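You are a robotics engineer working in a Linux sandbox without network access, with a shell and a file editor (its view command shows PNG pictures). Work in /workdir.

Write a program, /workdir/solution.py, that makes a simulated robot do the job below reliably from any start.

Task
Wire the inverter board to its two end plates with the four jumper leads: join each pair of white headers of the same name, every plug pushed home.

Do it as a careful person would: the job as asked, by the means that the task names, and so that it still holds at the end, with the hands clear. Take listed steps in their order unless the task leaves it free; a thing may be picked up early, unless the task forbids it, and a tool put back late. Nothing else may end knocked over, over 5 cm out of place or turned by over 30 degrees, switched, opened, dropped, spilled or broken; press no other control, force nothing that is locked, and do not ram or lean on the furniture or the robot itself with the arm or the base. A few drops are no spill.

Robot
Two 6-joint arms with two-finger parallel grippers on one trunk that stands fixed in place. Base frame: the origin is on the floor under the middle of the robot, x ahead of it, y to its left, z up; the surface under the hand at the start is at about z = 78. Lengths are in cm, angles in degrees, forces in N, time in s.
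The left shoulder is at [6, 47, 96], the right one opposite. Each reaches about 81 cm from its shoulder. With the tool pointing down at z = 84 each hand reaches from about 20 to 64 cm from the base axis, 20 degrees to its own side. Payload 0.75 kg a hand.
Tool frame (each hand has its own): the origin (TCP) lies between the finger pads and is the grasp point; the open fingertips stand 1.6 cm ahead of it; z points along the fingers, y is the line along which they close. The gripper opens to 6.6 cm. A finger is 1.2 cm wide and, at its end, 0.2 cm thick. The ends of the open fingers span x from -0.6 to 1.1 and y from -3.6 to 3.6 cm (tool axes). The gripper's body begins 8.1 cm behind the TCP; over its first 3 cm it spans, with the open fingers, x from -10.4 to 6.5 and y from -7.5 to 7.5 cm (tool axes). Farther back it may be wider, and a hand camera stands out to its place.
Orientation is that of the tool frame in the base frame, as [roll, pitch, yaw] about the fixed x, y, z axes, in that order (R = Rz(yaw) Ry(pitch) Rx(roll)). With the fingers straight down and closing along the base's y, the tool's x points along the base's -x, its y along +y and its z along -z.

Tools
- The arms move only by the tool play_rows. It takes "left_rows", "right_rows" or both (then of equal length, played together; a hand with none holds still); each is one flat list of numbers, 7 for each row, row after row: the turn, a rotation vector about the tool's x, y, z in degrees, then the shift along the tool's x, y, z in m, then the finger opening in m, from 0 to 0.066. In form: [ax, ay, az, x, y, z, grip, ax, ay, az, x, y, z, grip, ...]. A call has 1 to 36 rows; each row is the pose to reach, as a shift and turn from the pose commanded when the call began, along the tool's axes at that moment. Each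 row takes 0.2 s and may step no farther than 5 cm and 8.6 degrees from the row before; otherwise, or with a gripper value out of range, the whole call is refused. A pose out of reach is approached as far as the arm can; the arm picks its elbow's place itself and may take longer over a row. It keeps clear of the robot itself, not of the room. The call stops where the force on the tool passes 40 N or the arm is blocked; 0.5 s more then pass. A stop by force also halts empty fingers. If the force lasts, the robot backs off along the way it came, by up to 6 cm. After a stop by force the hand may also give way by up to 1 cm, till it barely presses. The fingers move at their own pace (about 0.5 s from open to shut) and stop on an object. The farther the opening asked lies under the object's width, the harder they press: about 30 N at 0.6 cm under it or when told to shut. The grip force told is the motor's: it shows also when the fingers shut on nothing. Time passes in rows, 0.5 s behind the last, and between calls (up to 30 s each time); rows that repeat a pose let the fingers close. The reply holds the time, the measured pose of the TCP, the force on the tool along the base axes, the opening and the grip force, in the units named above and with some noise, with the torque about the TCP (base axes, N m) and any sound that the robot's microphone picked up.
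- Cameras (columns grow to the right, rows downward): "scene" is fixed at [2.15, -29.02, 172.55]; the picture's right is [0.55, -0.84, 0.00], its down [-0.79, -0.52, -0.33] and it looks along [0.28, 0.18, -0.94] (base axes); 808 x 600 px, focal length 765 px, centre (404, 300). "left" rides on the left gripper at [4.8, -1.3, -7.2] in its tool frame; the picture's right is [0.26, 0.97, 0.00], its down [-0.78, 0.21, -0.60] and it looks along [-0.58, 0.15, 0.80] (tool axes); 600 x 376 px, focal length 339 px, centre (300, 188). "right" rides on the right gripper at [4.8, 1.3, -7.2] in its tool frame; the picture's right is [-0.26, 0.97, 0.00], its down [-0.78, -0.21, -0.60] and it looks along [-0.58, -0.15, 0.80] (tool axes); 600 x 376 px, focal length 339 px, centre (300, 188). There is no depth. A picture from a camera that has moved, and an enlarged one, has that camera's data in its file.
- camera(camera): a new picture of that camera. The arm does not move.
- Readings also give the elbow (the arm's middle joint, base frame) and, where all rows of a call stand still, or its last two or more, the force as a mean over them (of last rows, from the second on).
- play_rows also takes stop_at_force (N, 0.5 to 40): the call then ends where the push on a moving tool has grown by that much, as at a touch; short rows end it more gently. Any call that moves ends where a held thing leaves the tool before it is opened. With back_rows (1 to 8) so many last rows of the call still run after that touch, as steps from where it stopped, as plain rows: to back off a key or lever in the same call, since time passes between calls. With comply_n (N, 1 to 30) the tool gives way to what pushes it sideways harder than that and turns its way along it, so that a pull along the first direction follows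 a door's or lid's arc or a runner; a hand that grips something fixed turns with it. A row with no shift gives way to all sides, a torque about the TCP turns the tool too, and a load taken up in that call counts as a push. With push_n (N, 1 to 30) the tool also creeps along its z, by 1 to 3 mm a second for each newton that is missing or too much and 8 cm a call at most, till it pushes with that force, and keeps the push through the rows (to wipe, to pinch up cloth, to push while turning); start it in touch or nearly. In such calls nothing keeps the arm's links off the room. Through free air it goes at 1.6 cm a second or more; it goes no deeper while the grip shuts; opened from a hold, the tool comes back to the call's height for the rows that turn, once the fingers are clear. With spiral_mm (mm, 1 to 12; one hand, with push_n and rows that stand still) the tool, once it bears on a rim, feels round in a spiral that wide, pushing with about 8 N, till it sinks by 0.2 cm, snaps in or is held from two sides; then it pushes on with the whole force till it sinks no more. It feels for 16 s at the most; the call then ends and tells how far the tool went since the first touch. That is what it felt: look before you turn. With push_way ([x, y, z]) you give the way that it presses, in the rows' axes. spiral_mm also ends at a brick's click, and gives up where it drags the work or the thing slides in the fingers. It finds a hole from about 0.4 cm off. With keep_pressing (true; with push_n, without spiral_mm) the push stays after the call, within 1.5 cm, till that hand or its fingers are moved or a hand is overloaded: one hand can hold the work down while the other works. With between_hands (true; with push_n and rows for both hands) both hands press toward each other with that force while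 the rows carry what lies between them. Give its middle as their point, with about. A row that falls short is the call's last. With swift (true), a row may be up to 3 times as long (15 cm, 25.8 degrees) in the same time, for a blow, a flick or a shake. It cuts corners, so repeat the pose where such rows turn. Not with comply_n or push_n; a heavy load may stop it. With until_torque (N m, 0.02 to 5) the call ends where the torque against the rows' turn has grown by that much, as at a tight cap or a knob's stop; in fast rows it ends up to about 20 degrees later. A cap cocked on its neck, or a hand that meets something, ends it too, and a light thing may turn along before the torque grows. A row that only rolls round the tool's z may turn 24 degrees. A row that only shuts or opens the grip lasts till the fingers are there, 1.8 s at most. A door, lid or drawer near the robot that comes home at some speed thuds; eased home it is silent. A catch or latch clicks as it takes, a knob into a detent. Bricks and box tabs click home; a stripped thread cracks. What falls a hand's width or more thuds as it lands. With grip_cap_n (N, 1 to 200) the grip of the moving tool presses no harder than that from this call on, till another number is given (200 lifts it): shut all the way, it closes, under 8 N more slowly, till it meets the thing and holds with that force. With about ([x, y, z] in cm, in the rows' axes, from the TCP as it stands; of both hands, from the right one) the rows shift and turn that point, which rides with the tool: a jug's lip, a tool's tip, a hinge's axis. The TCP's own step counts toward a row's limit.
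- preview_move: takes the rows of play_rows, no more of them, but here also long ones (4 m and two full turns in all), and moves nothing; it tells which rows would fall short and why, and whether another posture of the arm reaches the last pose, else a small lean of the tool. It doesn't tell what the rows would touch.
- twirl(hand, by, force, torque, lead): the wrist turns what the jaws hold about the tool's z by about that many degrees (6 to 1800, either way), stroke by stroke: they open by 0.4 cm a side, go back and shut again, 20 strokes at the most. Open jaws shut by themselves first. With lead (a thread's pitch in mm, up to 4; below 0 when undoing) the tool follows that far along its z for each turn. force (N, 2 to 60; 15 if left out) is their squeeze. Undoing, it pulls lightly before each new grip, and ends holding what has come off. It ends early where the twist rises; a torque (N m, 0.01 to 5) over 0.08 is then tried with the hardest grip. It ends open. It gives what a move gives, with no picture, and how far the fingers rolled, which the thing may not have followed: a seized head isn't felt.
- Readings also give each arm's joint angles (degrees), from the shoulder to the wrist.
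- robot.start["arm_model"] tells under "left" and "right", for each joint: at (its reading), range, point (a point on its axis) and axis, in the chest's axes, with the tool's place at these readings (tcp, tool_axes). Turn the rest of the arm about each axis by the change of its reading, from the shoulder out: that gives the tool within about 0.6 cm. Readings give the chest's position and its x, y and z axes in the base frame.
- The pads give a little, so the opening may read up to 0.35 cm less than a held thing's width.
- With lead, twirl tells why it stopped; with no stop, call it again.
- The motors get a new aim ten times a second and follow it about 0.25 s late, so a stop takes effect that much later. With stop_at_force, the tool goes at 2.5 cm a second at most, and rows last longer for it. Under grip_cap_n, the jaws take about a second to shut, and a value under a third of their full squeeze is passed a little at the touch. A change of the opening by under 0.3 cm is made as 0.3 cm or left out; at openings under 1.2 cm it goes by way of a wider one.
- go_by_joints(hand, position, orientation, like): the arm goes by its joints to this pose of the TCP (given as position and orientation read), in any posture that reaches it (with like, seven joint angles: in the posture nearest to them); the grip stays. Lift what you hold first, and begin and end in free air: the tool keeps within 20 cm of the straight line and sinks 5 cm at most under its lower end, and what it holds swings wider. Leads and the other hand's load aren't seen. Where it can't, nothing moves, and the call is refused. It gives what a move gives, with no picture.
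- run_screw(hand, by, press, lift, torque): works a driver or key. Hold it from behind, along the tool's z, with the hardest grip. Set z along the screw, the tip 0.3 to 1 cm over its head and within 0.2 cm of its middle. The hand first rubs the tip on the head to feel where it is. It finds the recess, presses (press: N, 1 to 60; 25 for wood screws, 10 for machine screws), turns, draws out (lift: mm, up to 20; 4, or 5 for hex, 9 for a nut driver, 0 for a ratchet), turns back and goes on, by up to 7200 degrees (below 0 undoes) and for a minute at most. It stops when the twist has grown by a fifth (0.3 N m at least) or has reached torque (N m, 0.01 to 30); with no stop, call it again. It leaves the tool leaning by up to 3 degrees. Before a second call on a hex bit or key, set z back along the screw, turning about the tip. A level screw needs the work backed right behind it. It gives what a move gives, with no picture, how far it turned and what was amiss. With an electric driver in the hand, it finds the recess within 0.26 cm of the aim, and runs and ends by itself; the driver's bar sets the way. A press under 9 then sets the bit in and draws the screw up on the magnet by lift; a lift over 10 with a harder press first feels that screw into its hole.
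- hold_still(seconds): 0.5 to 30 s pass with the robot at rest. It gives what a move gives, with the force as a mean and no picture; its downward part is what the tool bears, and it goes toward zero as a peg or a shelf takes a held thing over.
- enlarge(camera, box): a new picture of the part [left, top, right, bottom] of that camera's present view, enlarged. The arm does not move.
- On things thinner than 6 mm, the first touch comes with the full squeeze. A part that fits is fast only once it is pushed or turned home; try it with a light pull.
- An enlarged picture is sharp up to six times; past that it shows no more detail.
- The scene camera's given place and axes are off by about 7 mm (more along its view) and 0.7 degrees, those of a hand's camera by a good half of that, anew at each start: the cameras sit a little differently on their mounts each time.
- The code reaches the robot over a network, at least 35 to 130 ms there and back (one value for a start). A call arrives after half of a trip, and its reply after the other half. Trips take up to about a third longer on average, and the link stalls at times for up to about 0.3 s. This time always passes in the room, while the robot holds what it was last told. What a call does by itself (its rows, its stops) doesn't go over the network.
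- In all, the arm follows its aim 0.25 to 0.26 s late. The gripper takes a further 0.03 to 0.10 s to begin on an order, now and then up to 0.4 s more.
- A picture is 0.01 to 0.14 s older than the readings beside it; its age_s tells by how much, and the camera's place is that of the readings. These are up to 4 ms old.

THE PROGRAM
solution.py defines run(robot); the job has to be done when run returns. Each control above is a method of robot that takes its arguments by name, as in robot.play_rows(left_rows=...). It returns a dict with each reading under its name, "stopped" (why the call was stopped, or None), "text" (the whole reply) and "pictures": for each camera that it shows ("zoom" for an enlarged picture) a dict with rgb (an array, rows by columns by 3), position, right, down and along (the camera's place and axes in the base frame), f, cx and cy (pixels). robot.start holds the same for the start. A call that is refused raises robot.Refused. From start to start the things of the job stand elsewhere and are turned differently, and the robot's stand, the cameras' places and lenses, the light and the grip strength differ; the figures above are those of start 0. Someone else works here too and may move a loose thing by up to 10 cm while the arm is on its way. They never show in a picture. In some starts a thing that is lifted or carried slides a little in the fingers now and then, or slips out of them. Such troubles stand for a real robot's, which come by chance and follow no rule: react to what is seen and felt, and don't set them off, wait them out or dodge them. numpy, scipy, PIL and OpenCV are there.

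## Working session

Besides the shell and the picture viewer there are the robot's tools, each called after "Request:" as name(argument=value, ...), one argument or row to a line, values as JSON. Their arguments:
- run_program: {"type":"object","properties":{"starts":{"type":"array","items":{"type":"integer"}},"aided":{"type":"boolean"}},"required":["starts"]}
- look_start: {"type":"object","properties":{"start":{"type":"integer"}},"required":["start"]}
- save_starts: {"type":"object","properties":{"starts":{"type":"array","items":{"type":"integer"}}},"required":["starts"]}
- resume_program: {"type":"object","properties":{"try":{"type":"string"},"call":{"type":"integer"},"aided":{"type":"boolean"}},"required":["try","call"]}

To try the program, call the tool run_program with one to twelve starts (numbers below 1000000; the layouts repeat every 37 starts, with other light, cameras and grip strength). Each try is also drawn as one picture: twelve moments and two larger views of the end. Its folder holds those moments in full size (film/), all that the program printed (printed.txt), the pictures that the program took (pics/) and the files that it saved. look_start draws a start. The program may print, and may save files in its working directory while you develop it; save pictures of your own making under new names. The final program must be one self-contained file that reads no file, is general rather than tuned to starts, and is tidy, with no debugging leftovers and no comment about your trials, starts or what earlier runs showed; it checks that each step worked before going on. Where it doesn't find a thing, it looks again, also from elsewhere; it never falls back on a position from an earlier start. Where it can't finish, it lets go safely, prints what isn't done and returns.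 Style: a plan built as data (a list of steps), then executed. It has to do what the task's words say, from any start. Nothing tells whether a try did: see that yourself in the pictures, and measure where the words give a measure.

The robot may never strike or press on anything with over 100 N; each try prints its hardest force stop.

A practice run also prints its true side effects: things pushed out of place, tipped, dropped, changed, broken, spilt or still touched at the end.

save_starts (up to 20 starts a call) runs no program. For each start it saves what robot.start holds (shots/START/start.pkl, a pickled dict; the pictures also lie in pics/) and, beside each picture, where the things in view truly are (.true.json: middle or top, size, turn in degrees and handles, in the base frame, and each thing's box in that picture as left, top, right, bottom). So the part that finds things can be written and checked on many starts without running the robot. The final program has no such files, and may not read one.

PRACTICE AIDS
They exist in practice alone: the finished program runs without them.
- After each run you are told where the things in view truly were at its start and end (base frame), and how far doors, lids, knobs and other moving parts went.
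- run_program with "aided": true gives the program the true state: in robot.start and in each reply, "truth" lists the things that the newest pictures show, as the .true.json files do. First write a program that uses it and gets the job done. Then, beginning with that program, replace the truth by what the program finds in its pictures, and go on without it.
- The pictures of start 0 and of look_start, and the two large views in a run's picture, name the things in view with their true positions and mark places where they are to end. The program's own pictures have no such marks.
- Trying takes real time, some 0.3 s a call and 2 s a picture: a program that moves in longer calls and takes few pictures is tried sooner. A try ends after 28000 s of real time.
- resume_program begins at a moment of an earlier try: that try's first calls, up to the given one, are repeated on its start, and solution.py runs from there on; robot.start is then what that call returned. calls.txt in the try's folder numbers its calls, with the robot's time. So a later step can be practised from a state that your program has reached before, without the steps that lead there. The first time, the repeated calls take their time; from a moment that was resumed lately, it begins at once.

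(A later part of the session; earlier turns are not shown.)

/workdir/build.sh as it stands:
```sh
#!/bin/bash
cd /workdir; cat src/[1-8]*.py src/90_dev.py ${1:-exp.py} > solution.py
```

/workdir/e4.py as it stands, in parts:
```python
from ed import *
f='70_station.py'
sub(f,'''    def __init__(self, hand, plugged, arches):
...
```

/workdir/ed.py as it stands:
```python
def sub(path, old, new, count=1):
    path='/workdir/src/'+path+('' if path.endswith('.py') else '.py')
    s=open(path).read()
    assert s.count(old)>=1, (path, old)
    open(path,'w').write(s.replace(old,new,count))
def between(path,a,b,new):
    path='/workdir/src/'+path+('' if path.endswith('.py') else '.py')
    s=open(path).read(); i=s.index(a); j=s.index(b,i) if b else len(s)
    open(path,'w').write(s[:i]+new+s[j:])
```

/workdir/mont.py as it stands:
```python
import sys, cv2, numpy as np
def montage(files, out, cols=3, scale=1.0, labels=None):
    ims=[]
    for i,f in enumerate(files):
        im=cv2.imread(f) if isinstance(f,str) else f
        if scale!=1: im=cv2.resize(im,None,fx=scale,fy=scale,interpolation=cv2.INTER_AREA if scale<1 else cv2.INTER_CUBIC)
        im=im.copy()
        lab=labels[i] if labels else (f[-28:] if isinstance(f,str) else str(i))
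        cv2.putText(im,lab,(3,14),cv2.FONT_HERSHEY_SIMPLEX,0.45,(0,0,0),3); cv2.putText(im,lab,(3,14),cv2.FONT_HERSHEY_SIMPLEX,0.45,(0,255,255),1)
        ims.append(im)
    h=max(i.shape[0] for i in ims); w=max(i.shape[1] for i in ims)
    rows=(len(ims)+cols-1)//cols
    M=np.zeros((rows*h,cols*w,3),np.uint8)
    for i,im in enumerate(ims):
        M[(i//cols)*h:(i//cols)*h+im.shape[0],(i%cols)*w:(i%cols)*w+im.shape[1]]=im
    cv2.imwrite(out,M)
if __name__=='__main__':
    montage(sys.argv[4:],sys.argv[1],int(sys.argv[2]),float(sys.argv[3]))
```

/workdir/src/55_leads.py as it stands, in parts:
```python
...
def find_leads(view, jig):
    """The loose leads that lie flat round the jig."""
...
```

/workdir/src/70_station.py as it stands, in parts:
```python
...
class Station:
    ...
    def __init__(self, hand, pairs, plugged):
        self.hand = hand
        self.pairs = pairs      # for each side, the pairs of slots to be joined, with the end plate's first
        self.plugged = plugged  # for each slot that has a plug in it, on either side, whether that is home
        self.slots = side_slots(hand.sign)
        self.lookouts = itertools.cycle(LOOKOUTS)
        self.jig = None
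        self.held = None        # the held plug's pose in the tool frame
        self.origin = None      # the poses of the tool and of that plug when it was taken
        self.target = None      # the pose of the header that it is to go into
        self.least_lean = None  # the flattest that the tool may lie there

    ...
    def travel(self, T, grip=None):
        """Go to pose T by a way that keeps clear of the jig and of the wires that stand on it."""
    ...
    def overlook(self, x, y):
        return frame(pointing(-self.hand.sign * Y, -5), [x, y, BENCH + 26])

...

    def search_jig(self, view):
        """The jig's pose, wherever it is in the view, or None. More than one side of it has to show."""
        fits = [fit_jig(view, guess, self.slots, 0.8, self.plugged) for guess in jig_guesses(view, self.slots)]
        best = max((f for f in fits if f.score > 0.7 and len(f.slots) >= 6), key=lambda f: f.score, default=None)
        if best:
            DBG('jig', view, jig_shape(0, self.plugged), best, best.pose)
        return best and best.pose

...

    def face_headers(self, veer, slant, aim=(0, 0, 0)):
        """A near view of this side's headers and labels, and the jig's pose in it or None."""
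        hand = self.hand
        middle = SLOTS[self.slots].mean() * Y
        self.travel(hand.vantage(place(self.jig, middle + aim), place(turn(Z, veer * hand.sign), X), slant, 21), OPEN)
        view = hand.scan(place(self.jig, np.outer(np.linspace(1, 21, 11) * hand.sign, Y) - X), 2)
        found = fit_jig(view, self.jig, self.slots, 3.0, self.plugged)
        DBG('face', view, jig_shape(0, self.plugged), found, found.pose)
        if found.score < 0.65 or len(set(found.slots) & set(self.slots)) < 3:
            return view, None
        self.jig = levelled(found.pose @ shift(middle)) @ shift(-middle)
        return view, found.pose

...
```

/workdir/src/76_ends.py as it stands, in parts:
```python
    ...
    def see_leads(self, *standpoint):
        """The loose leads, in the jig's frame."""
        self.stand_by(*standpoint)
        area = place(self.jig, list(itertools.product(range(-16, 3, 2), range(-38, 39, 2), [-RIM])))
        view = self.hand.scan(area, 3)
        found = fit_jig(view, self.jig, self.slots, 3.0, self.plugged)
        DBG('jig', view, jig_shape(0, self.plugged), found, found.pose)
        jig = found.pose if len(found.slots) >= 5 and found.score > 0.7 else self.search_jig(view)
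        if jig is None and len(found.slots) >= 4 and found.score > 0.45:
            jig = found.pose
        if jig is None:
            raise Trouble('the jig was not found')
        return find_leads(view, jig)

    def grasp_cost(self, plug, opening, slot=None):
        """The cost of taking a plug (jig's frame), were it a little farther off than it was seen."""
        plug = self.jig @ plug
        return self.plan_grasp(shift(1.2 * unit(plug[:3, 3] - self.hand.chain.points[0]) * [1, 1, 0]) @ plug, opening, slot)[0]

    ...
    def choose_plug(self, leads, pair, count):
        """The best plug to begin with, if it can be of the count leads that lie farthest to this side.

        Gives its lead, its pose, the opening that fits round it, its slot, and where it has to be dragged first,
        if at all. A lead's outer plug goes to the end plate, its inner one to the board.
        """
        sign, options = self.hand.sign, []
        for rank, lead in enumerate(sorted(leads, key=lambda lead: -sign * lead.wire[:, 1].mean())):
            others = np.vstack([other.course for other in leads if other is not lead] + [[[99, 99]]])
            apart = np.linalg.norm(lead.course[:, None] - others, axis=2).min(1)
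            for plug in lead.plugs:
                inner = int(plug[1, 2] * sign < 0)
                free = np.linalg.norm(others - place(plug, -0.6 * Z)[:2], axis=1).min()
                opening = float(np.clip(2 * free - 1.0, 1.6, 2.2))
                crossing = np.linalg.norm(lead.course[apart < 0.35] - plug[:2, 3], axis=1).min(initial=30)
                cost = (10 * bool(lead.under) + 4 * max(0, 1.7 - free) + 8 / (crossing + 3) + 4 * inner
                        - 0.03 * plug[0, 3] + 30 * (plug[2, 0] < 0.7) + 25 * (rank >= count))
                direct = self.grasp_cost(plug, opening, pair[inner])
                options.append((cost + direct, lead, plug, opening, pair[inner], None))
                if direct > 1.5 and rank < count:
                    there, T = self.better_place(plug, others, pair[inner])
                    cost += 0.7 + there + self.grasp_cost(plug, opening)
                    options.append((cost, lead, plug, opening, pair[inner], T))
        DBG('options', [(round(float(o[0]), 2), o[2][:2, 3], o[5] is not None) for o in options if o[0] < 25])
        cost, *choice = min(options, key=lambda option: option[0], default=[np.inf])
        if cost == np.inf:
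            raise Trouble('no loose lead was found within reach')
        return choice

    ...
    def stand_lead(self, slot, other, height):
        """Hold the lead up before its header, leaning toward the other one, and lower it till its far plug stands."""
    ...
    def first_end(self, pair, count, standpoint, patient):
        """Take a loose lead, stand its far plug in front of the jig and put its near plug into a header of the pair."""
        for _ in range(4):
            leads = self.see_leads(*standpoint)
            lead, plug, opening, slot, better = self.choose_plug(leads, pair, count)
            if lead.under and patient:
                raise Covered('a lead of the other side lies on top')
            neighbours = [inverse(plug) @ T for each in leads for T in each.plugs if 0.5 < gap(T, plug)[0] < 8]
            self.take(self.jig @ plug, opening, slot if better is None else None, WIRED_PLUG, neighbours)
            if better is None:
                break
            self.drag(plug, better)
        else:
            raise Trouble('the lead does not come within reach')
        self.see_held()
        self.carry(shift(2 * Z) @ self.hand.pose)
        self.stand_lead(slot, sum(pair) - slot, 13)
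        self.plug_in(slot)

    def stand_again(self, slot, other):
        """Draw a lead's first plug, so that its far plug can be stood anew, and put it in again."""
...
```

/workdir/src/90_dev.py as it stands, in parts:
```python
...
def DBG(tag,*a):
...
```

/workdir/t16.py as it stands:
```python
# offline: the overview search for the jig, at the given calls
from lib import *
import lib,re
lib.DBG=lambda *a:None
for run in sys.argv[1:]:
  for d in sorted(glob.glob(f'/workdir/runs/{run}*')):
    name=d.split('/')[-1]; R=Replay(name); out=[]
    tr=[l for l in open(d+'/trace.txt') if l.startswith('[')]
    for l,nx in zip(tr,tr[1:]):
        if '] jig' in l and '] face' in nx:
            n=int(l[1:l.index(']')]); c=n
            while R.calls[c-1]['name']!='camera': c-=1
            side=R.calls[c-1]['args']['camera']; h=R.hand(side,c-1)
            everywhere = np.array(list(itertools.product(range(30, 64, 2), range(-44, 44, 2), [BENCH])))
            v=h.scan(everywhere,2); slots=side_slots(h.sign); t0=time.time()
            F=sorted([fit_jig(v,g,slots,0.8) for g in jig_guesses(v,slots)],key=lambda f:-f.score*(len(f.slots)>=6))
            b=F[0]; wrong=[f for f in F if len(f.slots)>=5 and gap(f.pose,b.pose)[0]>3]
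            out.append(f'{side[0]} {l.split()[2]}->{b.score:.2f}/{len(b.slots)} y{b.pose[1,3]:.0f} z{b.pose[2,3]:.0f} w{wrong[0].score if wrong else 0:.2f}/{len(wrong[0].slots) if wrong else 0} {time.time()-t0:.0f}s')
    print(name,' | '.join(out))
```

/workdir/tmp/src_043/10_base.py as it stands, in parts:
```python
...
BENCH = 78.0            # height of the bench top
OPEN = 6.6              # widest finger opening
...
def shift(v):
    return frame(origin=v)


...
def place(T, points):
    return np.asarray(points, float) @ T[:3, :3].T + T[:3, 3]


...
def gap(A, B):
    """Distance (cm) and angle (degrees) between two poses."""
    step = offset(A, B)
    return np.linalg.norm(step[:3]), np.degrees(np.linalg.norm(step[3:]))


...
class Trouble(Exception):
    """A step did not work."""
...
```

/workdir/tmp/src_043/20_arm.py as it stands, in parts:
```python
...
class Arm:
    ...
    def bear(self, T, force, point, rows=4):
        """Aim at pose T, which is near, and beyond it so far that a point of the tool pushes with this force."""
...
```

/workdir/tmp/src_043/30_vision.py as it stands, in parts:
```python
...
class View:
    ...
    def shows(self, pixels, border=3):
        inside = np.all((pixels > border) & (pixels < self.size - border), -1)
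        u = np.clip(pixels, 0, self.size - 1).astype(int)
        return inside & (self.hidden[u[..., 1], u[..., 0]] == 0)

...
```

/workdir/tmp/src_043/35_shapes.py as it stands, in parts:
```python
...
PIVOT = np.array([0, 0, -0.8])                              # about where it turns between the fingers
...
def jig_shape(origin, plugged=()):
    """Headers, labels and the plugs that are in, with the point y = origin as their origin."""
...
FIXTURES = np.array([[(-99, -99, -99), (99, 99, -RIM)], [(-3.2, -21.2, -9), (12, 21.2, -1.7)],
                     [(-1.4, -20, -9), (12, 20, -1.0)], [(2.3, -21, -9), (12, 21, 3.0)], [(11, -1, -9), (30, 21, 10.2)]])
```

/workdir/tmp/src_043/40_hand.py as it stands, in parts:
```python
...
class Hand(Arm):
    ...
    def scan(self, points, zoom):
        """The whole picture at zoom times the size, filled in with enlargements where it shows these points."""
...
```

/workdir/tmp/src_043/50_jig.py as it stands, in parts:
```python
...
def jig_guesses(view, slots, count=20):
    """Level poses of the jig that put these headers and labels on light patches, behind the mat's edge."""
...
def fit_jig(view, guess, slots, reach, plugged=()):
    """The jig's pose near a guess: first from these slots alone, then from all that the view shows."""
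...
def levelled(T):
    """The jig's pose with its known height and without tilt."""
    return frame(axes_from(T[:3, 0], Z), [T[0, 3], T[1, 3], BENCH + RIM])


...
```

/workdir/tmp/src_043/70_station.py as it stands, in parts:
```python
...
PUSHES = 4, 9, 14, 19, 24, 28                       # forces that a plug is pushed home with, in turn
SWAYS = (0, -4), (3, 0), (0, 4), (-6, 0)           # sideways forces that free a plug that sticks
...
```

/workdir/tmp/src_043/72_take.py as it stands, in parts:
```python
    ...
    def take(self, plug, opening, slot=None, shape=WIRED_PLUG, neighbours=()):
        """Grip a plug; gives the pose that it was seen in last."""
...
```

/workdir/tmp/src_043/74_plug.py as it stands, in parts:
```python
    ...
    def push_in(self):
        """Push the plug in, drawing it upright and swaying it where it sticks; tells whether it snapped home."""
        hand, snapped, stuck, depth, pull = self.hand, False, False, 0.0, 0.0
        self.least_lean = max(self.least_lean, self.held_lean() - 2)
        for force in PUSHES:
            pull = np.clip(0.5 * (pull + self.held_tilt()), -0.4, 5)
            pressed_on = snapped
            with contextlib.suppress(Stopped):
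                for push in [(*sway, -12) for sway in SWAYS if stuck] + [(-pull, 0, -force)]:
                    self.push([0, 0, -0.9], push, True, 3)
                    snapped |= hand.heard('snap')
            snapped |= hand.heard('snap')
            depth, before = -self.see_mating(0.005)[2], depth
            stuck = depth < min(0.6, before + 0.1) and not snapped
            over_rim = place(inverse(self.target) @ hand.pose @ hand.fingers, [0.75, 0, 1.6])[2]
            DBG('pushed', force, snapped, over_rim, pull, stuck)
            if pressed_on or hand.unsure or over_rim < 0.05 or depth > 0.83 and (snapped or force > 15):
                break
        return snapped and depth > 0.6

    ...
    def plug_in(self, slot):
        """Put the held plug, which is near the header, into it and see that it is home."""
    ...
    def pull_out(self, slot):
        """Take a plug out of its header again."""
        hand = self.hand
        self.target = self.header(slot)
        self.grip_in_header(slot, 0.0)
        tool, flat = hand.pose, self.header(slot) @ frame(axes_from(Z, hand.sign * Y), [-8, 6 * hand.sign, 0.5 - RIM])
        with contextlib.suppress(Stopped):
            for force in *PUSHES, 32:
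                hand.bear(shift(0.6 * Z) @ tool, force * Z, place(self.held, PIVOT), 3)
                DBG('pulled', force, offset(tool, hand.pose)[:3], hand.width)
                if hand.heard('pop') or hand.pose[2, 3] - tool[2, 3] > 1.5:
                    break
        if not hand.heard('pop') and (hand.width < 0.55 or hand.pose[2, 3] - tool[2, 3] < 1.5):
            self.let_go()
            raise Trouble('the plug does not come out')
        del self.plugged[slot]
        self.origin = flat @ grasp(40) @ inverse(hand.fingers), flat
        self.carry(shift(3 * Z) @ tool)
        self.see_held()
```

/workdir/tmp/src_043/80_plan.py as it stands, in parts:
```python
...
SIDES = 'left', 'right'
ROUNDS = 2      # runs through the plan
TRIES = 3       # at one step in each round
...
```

```bash
cd /workdir && cat > tmp/e.py <<'EOF'
from ed import *
between('70_station','    def search_jig','    def face_headers','''    def jig_fits(self, view):
        """Fits of the jig, wherever it may be in the view, in which more than one side of it shows."""
        fits = [fit_jig(view, guess, self.slots, 0.8, self.plugged) for guess in jig_guesses(view, self.slots)]
        return [found for found in fits if len(found.slots) >= 6]

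    def find_jig(self):
        """Look for the jig from one place after another, content with a fainter picture each time."""
        hand = self.hand
        everywhere = np.array(list(itertools.product(range(30, 64, 2), range(-44, 44, 2), [BENCH])))
        for least, (x, y) in zip((0.7, 0.65, 0.6, 0.55, 0.5), self.lookouts):
            self.travel(self.overlook(x, y * hand.sign), OPEN)
            view = hand.scan(everywhere, 2)
            found = max(self.jig_fits(view), key=lambda f: f.score, default=None)
            if found and found.score > least:
                DBG('jig', view, jig_shape(0, self.plugged), found, found.pose)
                self.jig = levelled(found.pose)
                return
        raise Trouble('the jig was not found')

''')
between('76_ends','''        DBG('jig', view, jig_shape(0, self.plugged), found, found.pose)
        jig = found''','    def grasp_cost','''        if len(found.slots) < 5 or found.score < 0.7:
            found = max([found, *self.jig_fits(view)], key=lambda f: f.score)
        DBG('jig', view, jig_shape(0, self.plugged), found, found.pose)
        if len(found.slots) < 4 or found.score < 0.45:
            raise Trouble('the jig was not found')
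        return find_leads(view, found.pose)

''')
sub('74_plug','''            for force in *PUSHES, 32:
                hand.bear(shift(0.6 * Z) @ tool, force * Z, place(self.held, PIVOT), 3)
''','''            for force in pulls:
                hand.bear(shift(0.6 * Z) @ tool, np.array(force, float), place(self.held, PIVOT), 3)
''')
sub('74_plug','''        with contextlib.suppress(Stopped):
            for force in pulls''','''        straight = [(0, 0, force) for force in (*PUSHES, 32)]
        pulls = straight[:4] + [(*sway, 19) for sway in SWAYS] + straight[4:]
        with contextlib.suppress(Stopped):
            for force in pulls''')
EOF
PYTHONPATH=. python3 tmp/e.py && ./build.sh && python3 -c "import solution" && grep -n search_jig src/*.py t16.py; sed -n '/\[1[0-9][0-9]\] jig/,$p' runs/044_start32/trace.txt | sed -n '1,75p' | cut -c1-170
```

```text
[148] jig 0.41 [49.19  9.25 84.89 -1.54 -0.7   4.49]
[148] jig 0.80 [50.15  4.95 83.58 -5.78  0.38  2.85]
[148] leads 4 [(array([-11.,  10.]), 2, 0.65, 0)]
[148] options [(4.67, array([-14.28,  -0.38]), False), (0.55, array([-9.06, 19.76]), False)]
[148] grasp 0.03 42 0
[150] plug 0.85 [-1.52 -0.34 -0.76 -0.75 -5.25  1.76]
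[150] grasp 1.22 26 0
[152] plug 0.97 [ 0.5   0.43 -0.33  1.23  0.69 -0.18]
[154] plug 0.95 [-0.03 -0.05 -0.1  -0.12 -0.28 -0.04]
[157] plug 0.97 [ 0.06  0.16  0.21  0.39  0.26 -0.17]
[157] landed [-0.06 -0.15 -0.2 ]
[158] grip 0.94 33.0
[159] held 0.97 [ 0.07 -0.15  0.05 -0.03  1.24  0.35]
[165] held 0.83 [-0.    0.01 -0.   -0.49 -0.03  0.34]
[166] header 0.94 [ 0.29  1.16 -1.15 -2.87  2.3   0.39] [0.04 0.01 0.02]
[169] header 0.89 [ 0.37 -0.14  0.29 -0.21  1.02  0.32] [0.01 0.   0.01]
[171] tip [-0.43  0.51  0.43] [-5.16  9.95  0.74] 0.96 25 [-6.2  5.   3.4]
[173] tip [-0.12  0.07  0.74] [-5.74  9.45  0.8 ] 0.95 24 [-5.9  5.4  5.9]
[175] tip [-0.14  0.01  0.01] [-5.82  8.26  0.3 ] 0.95 25 [-0.2  2.3  4.6]
[178] tip [-0.03 -0.   -0.12] [-6.02  8.72  0.13] 0.95 25 [ 0.9 -0.9  8.6]
[180] tip [-0.06 -0.   -0.14] [-5.78  8.95  0.29] 0.93 25 [-0.8  1.3 -0.4]
[182] tip [-0.03 -0.01 -0.23] [-0.11  0.63  0.24] 0.9 24 [-0.2  0.1  9.8]
[184] tip [-0.    0.   -0.37] [ 1.14  2.45 -0.  ] 0.84 23 [-10.2   6.5  15.2]
[184] pushed 4 False 0.95 0.33 False
[186] tip [-0.03  0.01 -0.71] [ 0.28  4.28 -0.16] 0.9 22 [ 4.5 -1.9 14.4]
[186] pushed 9 False 0.62 1.41 False
[188] mating 0.93 [-0.03 -0.01 -0.05  0.76 -5.14 -0.47]
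[188] tip [-0.04 -0.01 -0.87] [-0.64 -0.87  0.48] 0.87 27 [11.6 -2.9 10.9]
[188] pushed 14 True 0.41 2.85 False
[193] seat 0.90 [-0.04  0.16 -0.15  0.11 -0.77  0.  ] 0.01 0.86 [ 83.13 179.76 175.16]
[196] jig 0.93 [49.16  8.56 80.11 -4.33  2.81  5.24] [0 1 2 3 4 5 6 7]
[197] ends [(array([57.06, 13.92, 78.62]), array([-0.74,  0.07, -0.67]), array([-0.39,  0.77,  0.51]), 0.26)] [ 8.41  4.7  -0.71]
[198] ends [(array([47.93, 12.59, 79.6 ]), array([ 0.16, -0.03, -0.99]), array([-0.98, -0.12, -0.16]), 0.34)] [-0.84  4.16 -0.26]
[199] ends [(array([42.42, 14.43, 79.11]), array([ 0.32,  0.01, -0.95]), array([-0.92,  0.23, -0.31]), 0.83)] [-6.13  6.53 -0.85]
[201] jig 0.56 [48.25  7.88 79.12  2.63 -0.97  9.29] [0 1 2 3 4 5]
[202] ends [(array([47.32, 15.82, 79.14]), array([ 0.  , -0.06, -1.  ]), array([-1.  , -0.07, -0.  ]), 0.65)] [-2.71  5.71 -1.26]
[203] ends [(array([41.67, 13.78, 77.86]), array([-0.68,  0.2 , -0.7 ]), array([-0.63,  0.32,  0.71]), 0.8)] [-8.55  4.3  -2.54]
[203] grasp 0.0 48 0
[205] plug 0.91 [-0.5  -0.   -1.29  0.67  1.35 -0.15]
[205] grasp -0.79 48 0
[207] plug 0.85 [ 0.34  0.01 -0.25 -0.37 -2.97 -0.05]
[209] plug 0.81 [ 0.09  0.07 -0.08 -0.05 -0.99 -0.79]
[212] plug 0.71 [ 0.13  0.1   0.52 -0.78 13.67  0.5 ]
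[212] landed [ 0.46 -0.02 -0.13]
[214] plug 0.47 [ 0.38 -0.1   0.46  0.85  7.05 -1.37]
[215] plug 0.72 [ 0.22 -0.09  1.05  0.76  6.61  0.64]
[215] landed [ 0.02  0.09 -0.76]
[217] plug 0.57 [ 0.56 -0.12  0.58 -0.62 11.74 -0.3 ]
[218] plug 0.74 [ 0.48 -0.1   0.81 -0.4  10.94  0.42]
[218] landed [-0.07  0.18 -0.5 ]
[220] plug 0.48 [ 0.57 -0.16  0.4   5.29  7.3  -0.74]
[221] plug 0.90 [ 0.5  -0.17  0.77  3.75  0.79 -0.95]
[221] landed [ 0.32 -0.38 -1.08]
second_end ('left', 1): the fingers do not get round the plug
[221] TROUBLE the fingers do not get round the plug
[227] jig 0.95 [49.22  8.63 80.12 -4.15  2.69  5.08] [0 1 2 3 4 5 6]
[228] ends [(array([58.82, 13.98, 78.94]), array([-0.76,  0.05, -0.64]), array([-0.64, -0.22,  0.74]), 0.37)] [10.08  4.53 -0.35]
[229] ends [(array([47.75, 12.72, 79.73]), array([ 0.22, -0.06, -0.97]), array([-0.97, -0.1 , -0.21]), 0.31)] [-1.09  4.22 -0.14]
[230] ends [(array([51.78, 14.33, 80.33]), array([-0.62, -0.12, -0.78]), array([-0.61,  0.7 ,  0.37]), 0.34)] [3.04 5.41 0.75]
[232] jig 0.59 [48.24  7.83 79.15  2.54 -1.68  9.05] [0 1 2 3 4 5]
[233] ends [(array([46.65, 15.57, 79.68]), array([-0.85, -0.32, -0.42]), array([-0.48,  0.12,  0.87]), 0.51)] [-3.41  5.54 -0.72]
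[234] ends [(array([50.62, 13.46, 79.87]), array([-0.79, -0.26, -0.55]), array([-0.48,  0.83,  0.29]), 0.35)] [ 0.31  3.01 -0.53]
[235] ends [(array([55.92, 13.99, 79.09]), array([-0.34, -0.2 , -0.92]), array([-0.86,  0.46,  0.22]), 0.28)] [ 5.64  2.96 -1.31]
[237] jig 0.96 [49.59  7.54 81.06 -4.56  2.03  5.17] [0 1 2 3 4 5]
[238] ends [(array([49.11, 11.31, 80.22]), array([ 0.2 , -0.55, -0.81]), array([-0.94,  0.14, -0.32]), 0.39)] [-0.11  3.86 -0.55]
[239] ends [(array([49.67,  3.79, 80.99]), array([ 0.2 , -0.57, -0.8 ]), array([-0.93,  0.14, -0.33]), 0.43)] [-0.25 -3.72 -0.38]
[241] jig 0.44 [45.09  7.81 80.1  -1.83 -0.61  2.63] [3 4]
[242] ends [(array([47.13, 17.42, 77.97]), array([-0.76, -0.39, -0.52]), array([-0.57, -0.01,  0.82]), 0.41)] [-2.73  7.33 -2.43]
[243] ends [(array([44.07, 12.12, 79.53]), array([-0.51, -0.12, -0.85]), array([-0.86,  0.09,  0.51]), 0.36)] [-6.34  2.39 -0.87]
[244] ends [(array([57.07, 16.65, 79.57]), array([-0.19, -0.06, -0.98]), array([-0.98,  0.08,  0.18]), 0.37)] [ 7.07  5.48 -0.83]
[246] jig 0.48 [47.64  8.18 84.7  -0.95  5.11  4.67] [3 4 6]
[247] ends [(array([48.03, 14.1 , 81.  ]), array([-0.01, -0.12, -0.99]), array([-1.  , -0.06,  0.02]), 0.73)] [-2.19  3.92  0.6 ]
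[247] grasp 0.0 48 0
[249] plug 0.58 [ 1.01  2.67  0.42 -0.04  5.38  3.89]
[250] plug 0.39 [ 0.03  0.01 -0.    0.55  0.02 -0.5 ]
```

Request:
run_program(
  starts=[30,31],
)

```text
start 30: the program ran to its end; ended at 500 s after 400 calls; force stops 0; side effects: none; picture: runs/045_start30/film.png
truly, at the start (base frame, cm): jumper lead middle [30.7, 9.6, 78.2]; white jumper plug middle [31.0, 20.1, 78.4], turned -180.0 degrees; white jumper plug middle [30.2, -0.8, 78.4], turned -5.0 degrees; jumper lead middle [40.5, -28.0, 78.3]; white jumper plug middle [36.0, -18.5, 78.4], turned -154.0 degrees; white jumper plug middle [45.1, -37.4, 78.4], turned 26.0 degrees; jumper lead middle [31.1, 4.4, 78.3]; white jumper plug middle [30.9, 14.9, 78.7], turned -178.0 degrees; white jumper plug middle [31.2, -6.1, 78.4], turned 0.0 degrees; jumper lead middle [38.0, -25.3, 78.2]; white jumper plug middle [38.4, -14.8, 78.4], turned 178.0 degrees; white jumper plug middle [37.5, -35.8, 78.4], turned -2.0 degrees; wiring chart middle [58.1, 1.5, 84.2], turned -90.0 degrees; route card middle [58.8, -18.0, 78.1], turned -87.0 degrees
truly, at the end (base frame, cm): jumper lead middle [44.6, 1.0, 85.5]; white jumper plug middle [43.8, 6.0, 80.7], turned -89.0 degrees; white jumper plug middle [43.8, -4.0, 80.7], turned -90.0 degrees; jumper lead middle [44.5, -17.0, 85.6]; white jumper plug middle [43.8, -12.0, 80.7], turned -90.0 degrees; white jumper plug middle [43.8, -22.0, 80.7], turned -90.0 degrees; jumper lead middle [44.7, 5.0, 85.5]; white jumper plug middle [43.8, 10.0, 80.7], turned -89.0 degrees; white jumper plug middle [43.8, 0.0, 80.7], turned -89.0 degrees; jumper lead middle [44.7, -20.8, 85.4]; white jumper plug middle [43.8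, -16.0, 80.7], turned -90.0 degrees; white jumper plug middle [43.8, -26.0, 80.7], turned -90.0 degrees; ink pad middle [64.0, 18.8, 78.8], turned -90.0 degrees; wiring chart middle [58.1, 1.5, 84.2], turned -90.0 degrees; terminal knob middle [62.7, 8.4, 79.1], turned -90.0 degrees; outlet plate of the inverter in work middle [68.8, -36.5, 79.1], turned 90.0 degrees
truly, parts that move: red rocker switch of the inverter in work turns from -11 (shut) to 11 (open) degrees: -11 at the start, -11 to -11 on the way, -11 at the end

start 31: the program ran to its end; ended at 520 s after 481 calls; force stops 0; side effects: none; picture: runs/045_start31/film.png
truly, at the start (base frame, cm): jumper lead middle [34.6, 19.6, 78.2]; white jumper plug middle [34.7, 30.1, 78.4], turned 178.0 degrees; white jumper plug middle [34.7, 9.1, 78.4], turned 1.0 degrees; jumper lead middle [32.4, -12.2, 78.2]; white jumper plug middle [31.0, -1.8, 78.4], turned -173.0 degrees; white jumper plug middle [33.7, -22.6, 78.4], turned 7.0 degrees; jumper lead middle [34.1, 13.3, 78.4]; white jumper plug middle [36.6, 23.5, 78.4], turned 166.0 degrees; white jumper plug middle [31.8, 3.1, 78.4], turned -12.0 degrees; jumper lead middle [37.5, -12.1, 78.2]; white jumper plug middle [35.2, -1.9, 78.4], turned -167.0 degrees; white jumper plug middle [39.8, -22.3, 78.4], turned 13.0 degrees; wiring chart middle [58.1, 11.5, 84.2], turned -90.0 degrees; route card middle [58.8, -8.0, 78.1], turned -87.0 degrees; ink pad middle [64.0, 28.8, 78.8], turned -90.0 degrees; red battery cable middle [69.1, 11.0, 82.4]
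truly, at the end (base frame, cm): jumper lead middle [44.6, 14.8, 85.5]; white jumper plug middle [43.8, 20.0, 80.7], turned -90.0 degrees; white jumper plug middle [43.8, 10.0, 80.7], turned -90.0 degrees; jumper lead middle [44.5, -10.9, 85.5]; white jumper plug middle [43.8, -6.0, 80.7], turned -90.0 degrees; white jumper plug middle [43.8, -16.0, 80.7], turned -90.0 degrees; jumper lead middle [38.3, 14.0, 78.2]; white jumper plug middle [40.0, 24.1, 78.4], turned -178.0 degrees; white jumper plug middle [33.5, 4.9, 78.4], turned -40.0 degrees; jumper lead middle [44.5, -7.0, 85.6]; white jumper plug middle [43.8, -2.0, 80.7], turned -90.0 degrees; white jumper plug middle [43.8, -12.0, 80.7], turned -90.0 degrees; ink pad middle [64.0, 28.8, 78.8], turned -90.0 degrees; red rocker switch of the inverter in work middle [66.8, -23.3, 79.8], turned to -11.0 degrees (shut -11.0, open 11.0); wiring chart middle [58.1, 11.5, 84.2], turned -90.0 degrees; outlet plate of the inverter in work middle [68.8, -26.5, 79.1], turned 90.0 degrees
truly, parts that move: red rocker switch of the inverter in work turns from -11 (shut) to 11 (open) degrees: -11 at the start, -11 to -11 on the way, -11 at the end; fan rotor of the leaning inverter of the left stac turns from 0 (shut) to 360 (open) degrees: 0 at the start, 0 to 0 on the way, 0 at the end
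first_end ('left', 1): the fingers do not get round the plug
first_end ('left', 1): the fingers do not get round the plug
first_end ('left', 1): the fingers do not get round the plug
first_end ('left', 1): the fingers do not get round the plug
first_end ('left', 1): the fingers do not get round the plug
first_end ('left', 1): the fingers do not get round the plug
not done: header 2 from the left has no plug that is home
not done: header 4 from the left has no plug that is home
```

```bash
cd /workdir && grep -n TROUBLE runs/045_start31/trace.txt | head -3; awk '/\] leads/{n++} n>=2 && n<=3' runs/045_start31/trace.txt | cut -c1-200 | head -60
```

```text
76:[134] TROUBLE the fingers do not get round the plug
93:[159] TROUBLE the fingers do not get round the plug
110:[183] TROUBLE the fingers do not get round the plug
[121] leads 4 [(array([-5., 12.]), 2, 0.75, 0)]
[121] options [(6.7, array([-10.34,   3.17]), False), (6.99, array([-10.34,   3.17]), True), (3.11, array([-3.87, 22.14]), True)]
[121] grasp 0.85 0 0
[123] plug 0.82 [ 0.35 -0.55  0.2   0.08  0.52  0.05]
[123] grasp -0.16 0 0
[125] plug 0.97 [-0.01  0.03  0.02  0.32  1.09 -0.79]
[128] plug 0.97 [-0.01  0.06 -0.03 -0.03 -0.21  0.08]
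[128] landed [0.6  0.   0.05]
[130] plug 0.97 [-0.    0.   -0.01 -0.02 -0.08  0.01]
[130] landed [0.6  0.   0.06]
[132] plug 0.97 [-0.01  0.02 -0.   -0.01  0.    0.01]
[132] landed [0.6  0.02 0.07]
[134] plug 0.97 [-0.03 -0.   -0.    0.03  0.03  0.01]
[134] landed [0.63 0.07 0.07]
first_end ('left', 1): the fingers do not get round the plug
[134] TROUBLE the fingers do not get round the plug
[146] jig 0.78 [42.68  2.01 80.54  0.57  0.47 -1.42]
[146] leads 7 [(array([-5., 12.]), 2, 0.77, 0), (array([-11., -14.]), 2, 0.66, 0), (array([ -6., -14.]), 2, 0.63, 0)]
[146] options [(6.62, array([-10.36,   3.12]), False), (8.5, array([-10.36,   3.12]), True), (3.12, array([-3.9 , 22.11]), True)]
[146] grasp 1.0 0 0
[148] plug 0.87 [ 0.39 -0.51  0.25 -0.   -0.34 -0.44]
[148] grasp -0.17 0 0
[150] plug 0.97 [-0.05  0.02 -0.04  0.06  0.81  0.1 ]
[153] plug 0.97 [ 0.01  0.08  0.01 -0.04 -0.24  0.08]
[153] landed [ 0.58 -0.   -0.06]
[155] plug 0.97 [-0.   -0.01 -0.   -0.01 -0.01  0.03]
[155] landed [ 0.58  0.   -0.06]
[157] plug 0.97 [-0.01 -0.   -0.01 -0.01 -0.04 -0.01]
[157] landed [ 0.58  0.02 -0.04]
[159] plug 0.97 [-0.    0.01 -0.    0.01  0.01 -0.02]
[159] landed [ 0.59  0.05 -0.04]
first_end ('left', 1): the fingers do not get round the plug
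[159] TROUBLE the fingers do not get round the plug
[170] jig 0.89 [41.92  2.03 80.45  0.55  0.87 -1.52]
```

```bash
cd /workdir && ls runs/045_start31/dbg_12*; python3 mont.py tmp/m.jpg 2 1.0 runs/045_start31/dbg_123_plug.jpg runs/045_start31/dbg_128_plug.jpg; cp runs/045_start31/dbg_121_leads.jpg tmp/l.jpg
```

```text
runs/045_start31/dbg_121_jig.jpg
runs/045_start31/dbg_121_leads.jpg
runs/045_start31/dbg_123_plug.jpg
runs/045_start31/dbg_125_plug.jpg
runs/045_start31/dbg_128_plug.jpg
```

View /workdir/tmp/m.jpg

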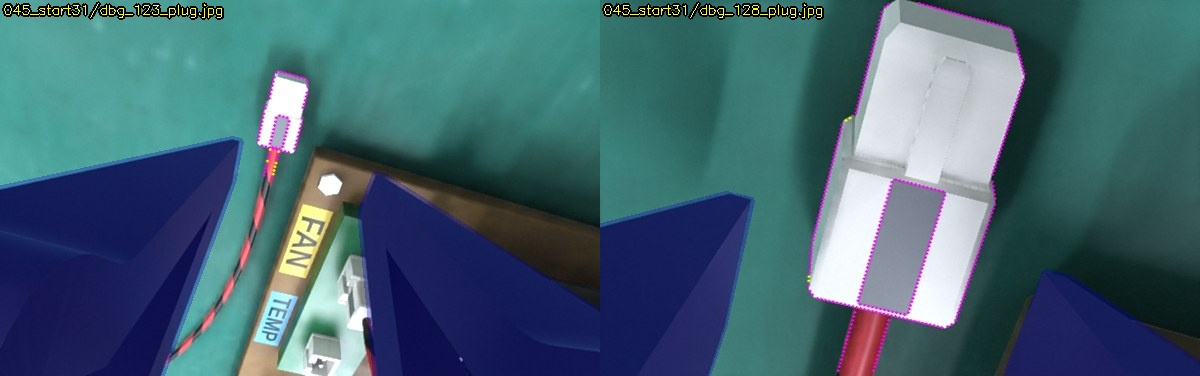

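```bash
cd /workdir && cat > tmp/e.py <<'EOF'
from ed import *
sub('76_ends','''                free = np.linalg.norm(others - place(plug, -0.6 * Z)[:2], axis=1).min()
''','''                body = place(plug, -0.6 * Z)
                off_plate = np.linalg.norm(body - np.clip(body, *FIXTURES[1]))
                free = min(np.linalg.norm(others - body[:2], axis=1).min(), off_plate - 0.2)
''')
sub('76_ends','''                        - 0.03 * plug[0, 3] + 30 * (plug[2, 0] < 0.7) + 25 * (rank >= count))
''','''                        + 8 * max(0, 1.4 - off_plate) + 5 * sum(gap(plug, T)[0] < 1.5 for T in self.tried)
                        - 0.03 * plug[0, 3] + 30 * (plug[2, 0] < 0.7) + 25 * (rank >= count))
''')
sub('76_ends','''            self.take(self.jig @ plug, opening, slot if better''','''            self.tried.append(plug)
            self.take(self.jig @ plug, opening, slot if better''')
sub('76_ends','''        self.stand_lead(slot, sum(pair) - slot, 13)
        self.plug_in(slot)
''','''        self.stand_lead(slot, sum(pair) - slot, 13)
        self.plug_in(slot)
        self.tried.clear()
''')
sub('70_station','''        self.held = None        # the held''','''        self.tried = []         # the loose plugs (jig's frame) that the hand has gone for in vain
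        self.held = None        # the held''')
sub('80_plan','ROUNDS = 2 ','ROUNDS = 3 ')
EOF
PYTHONPATH=. python3 tmp/e.py && ./build.sh && python3 -c "import solution"
```

```text
(no output)
```

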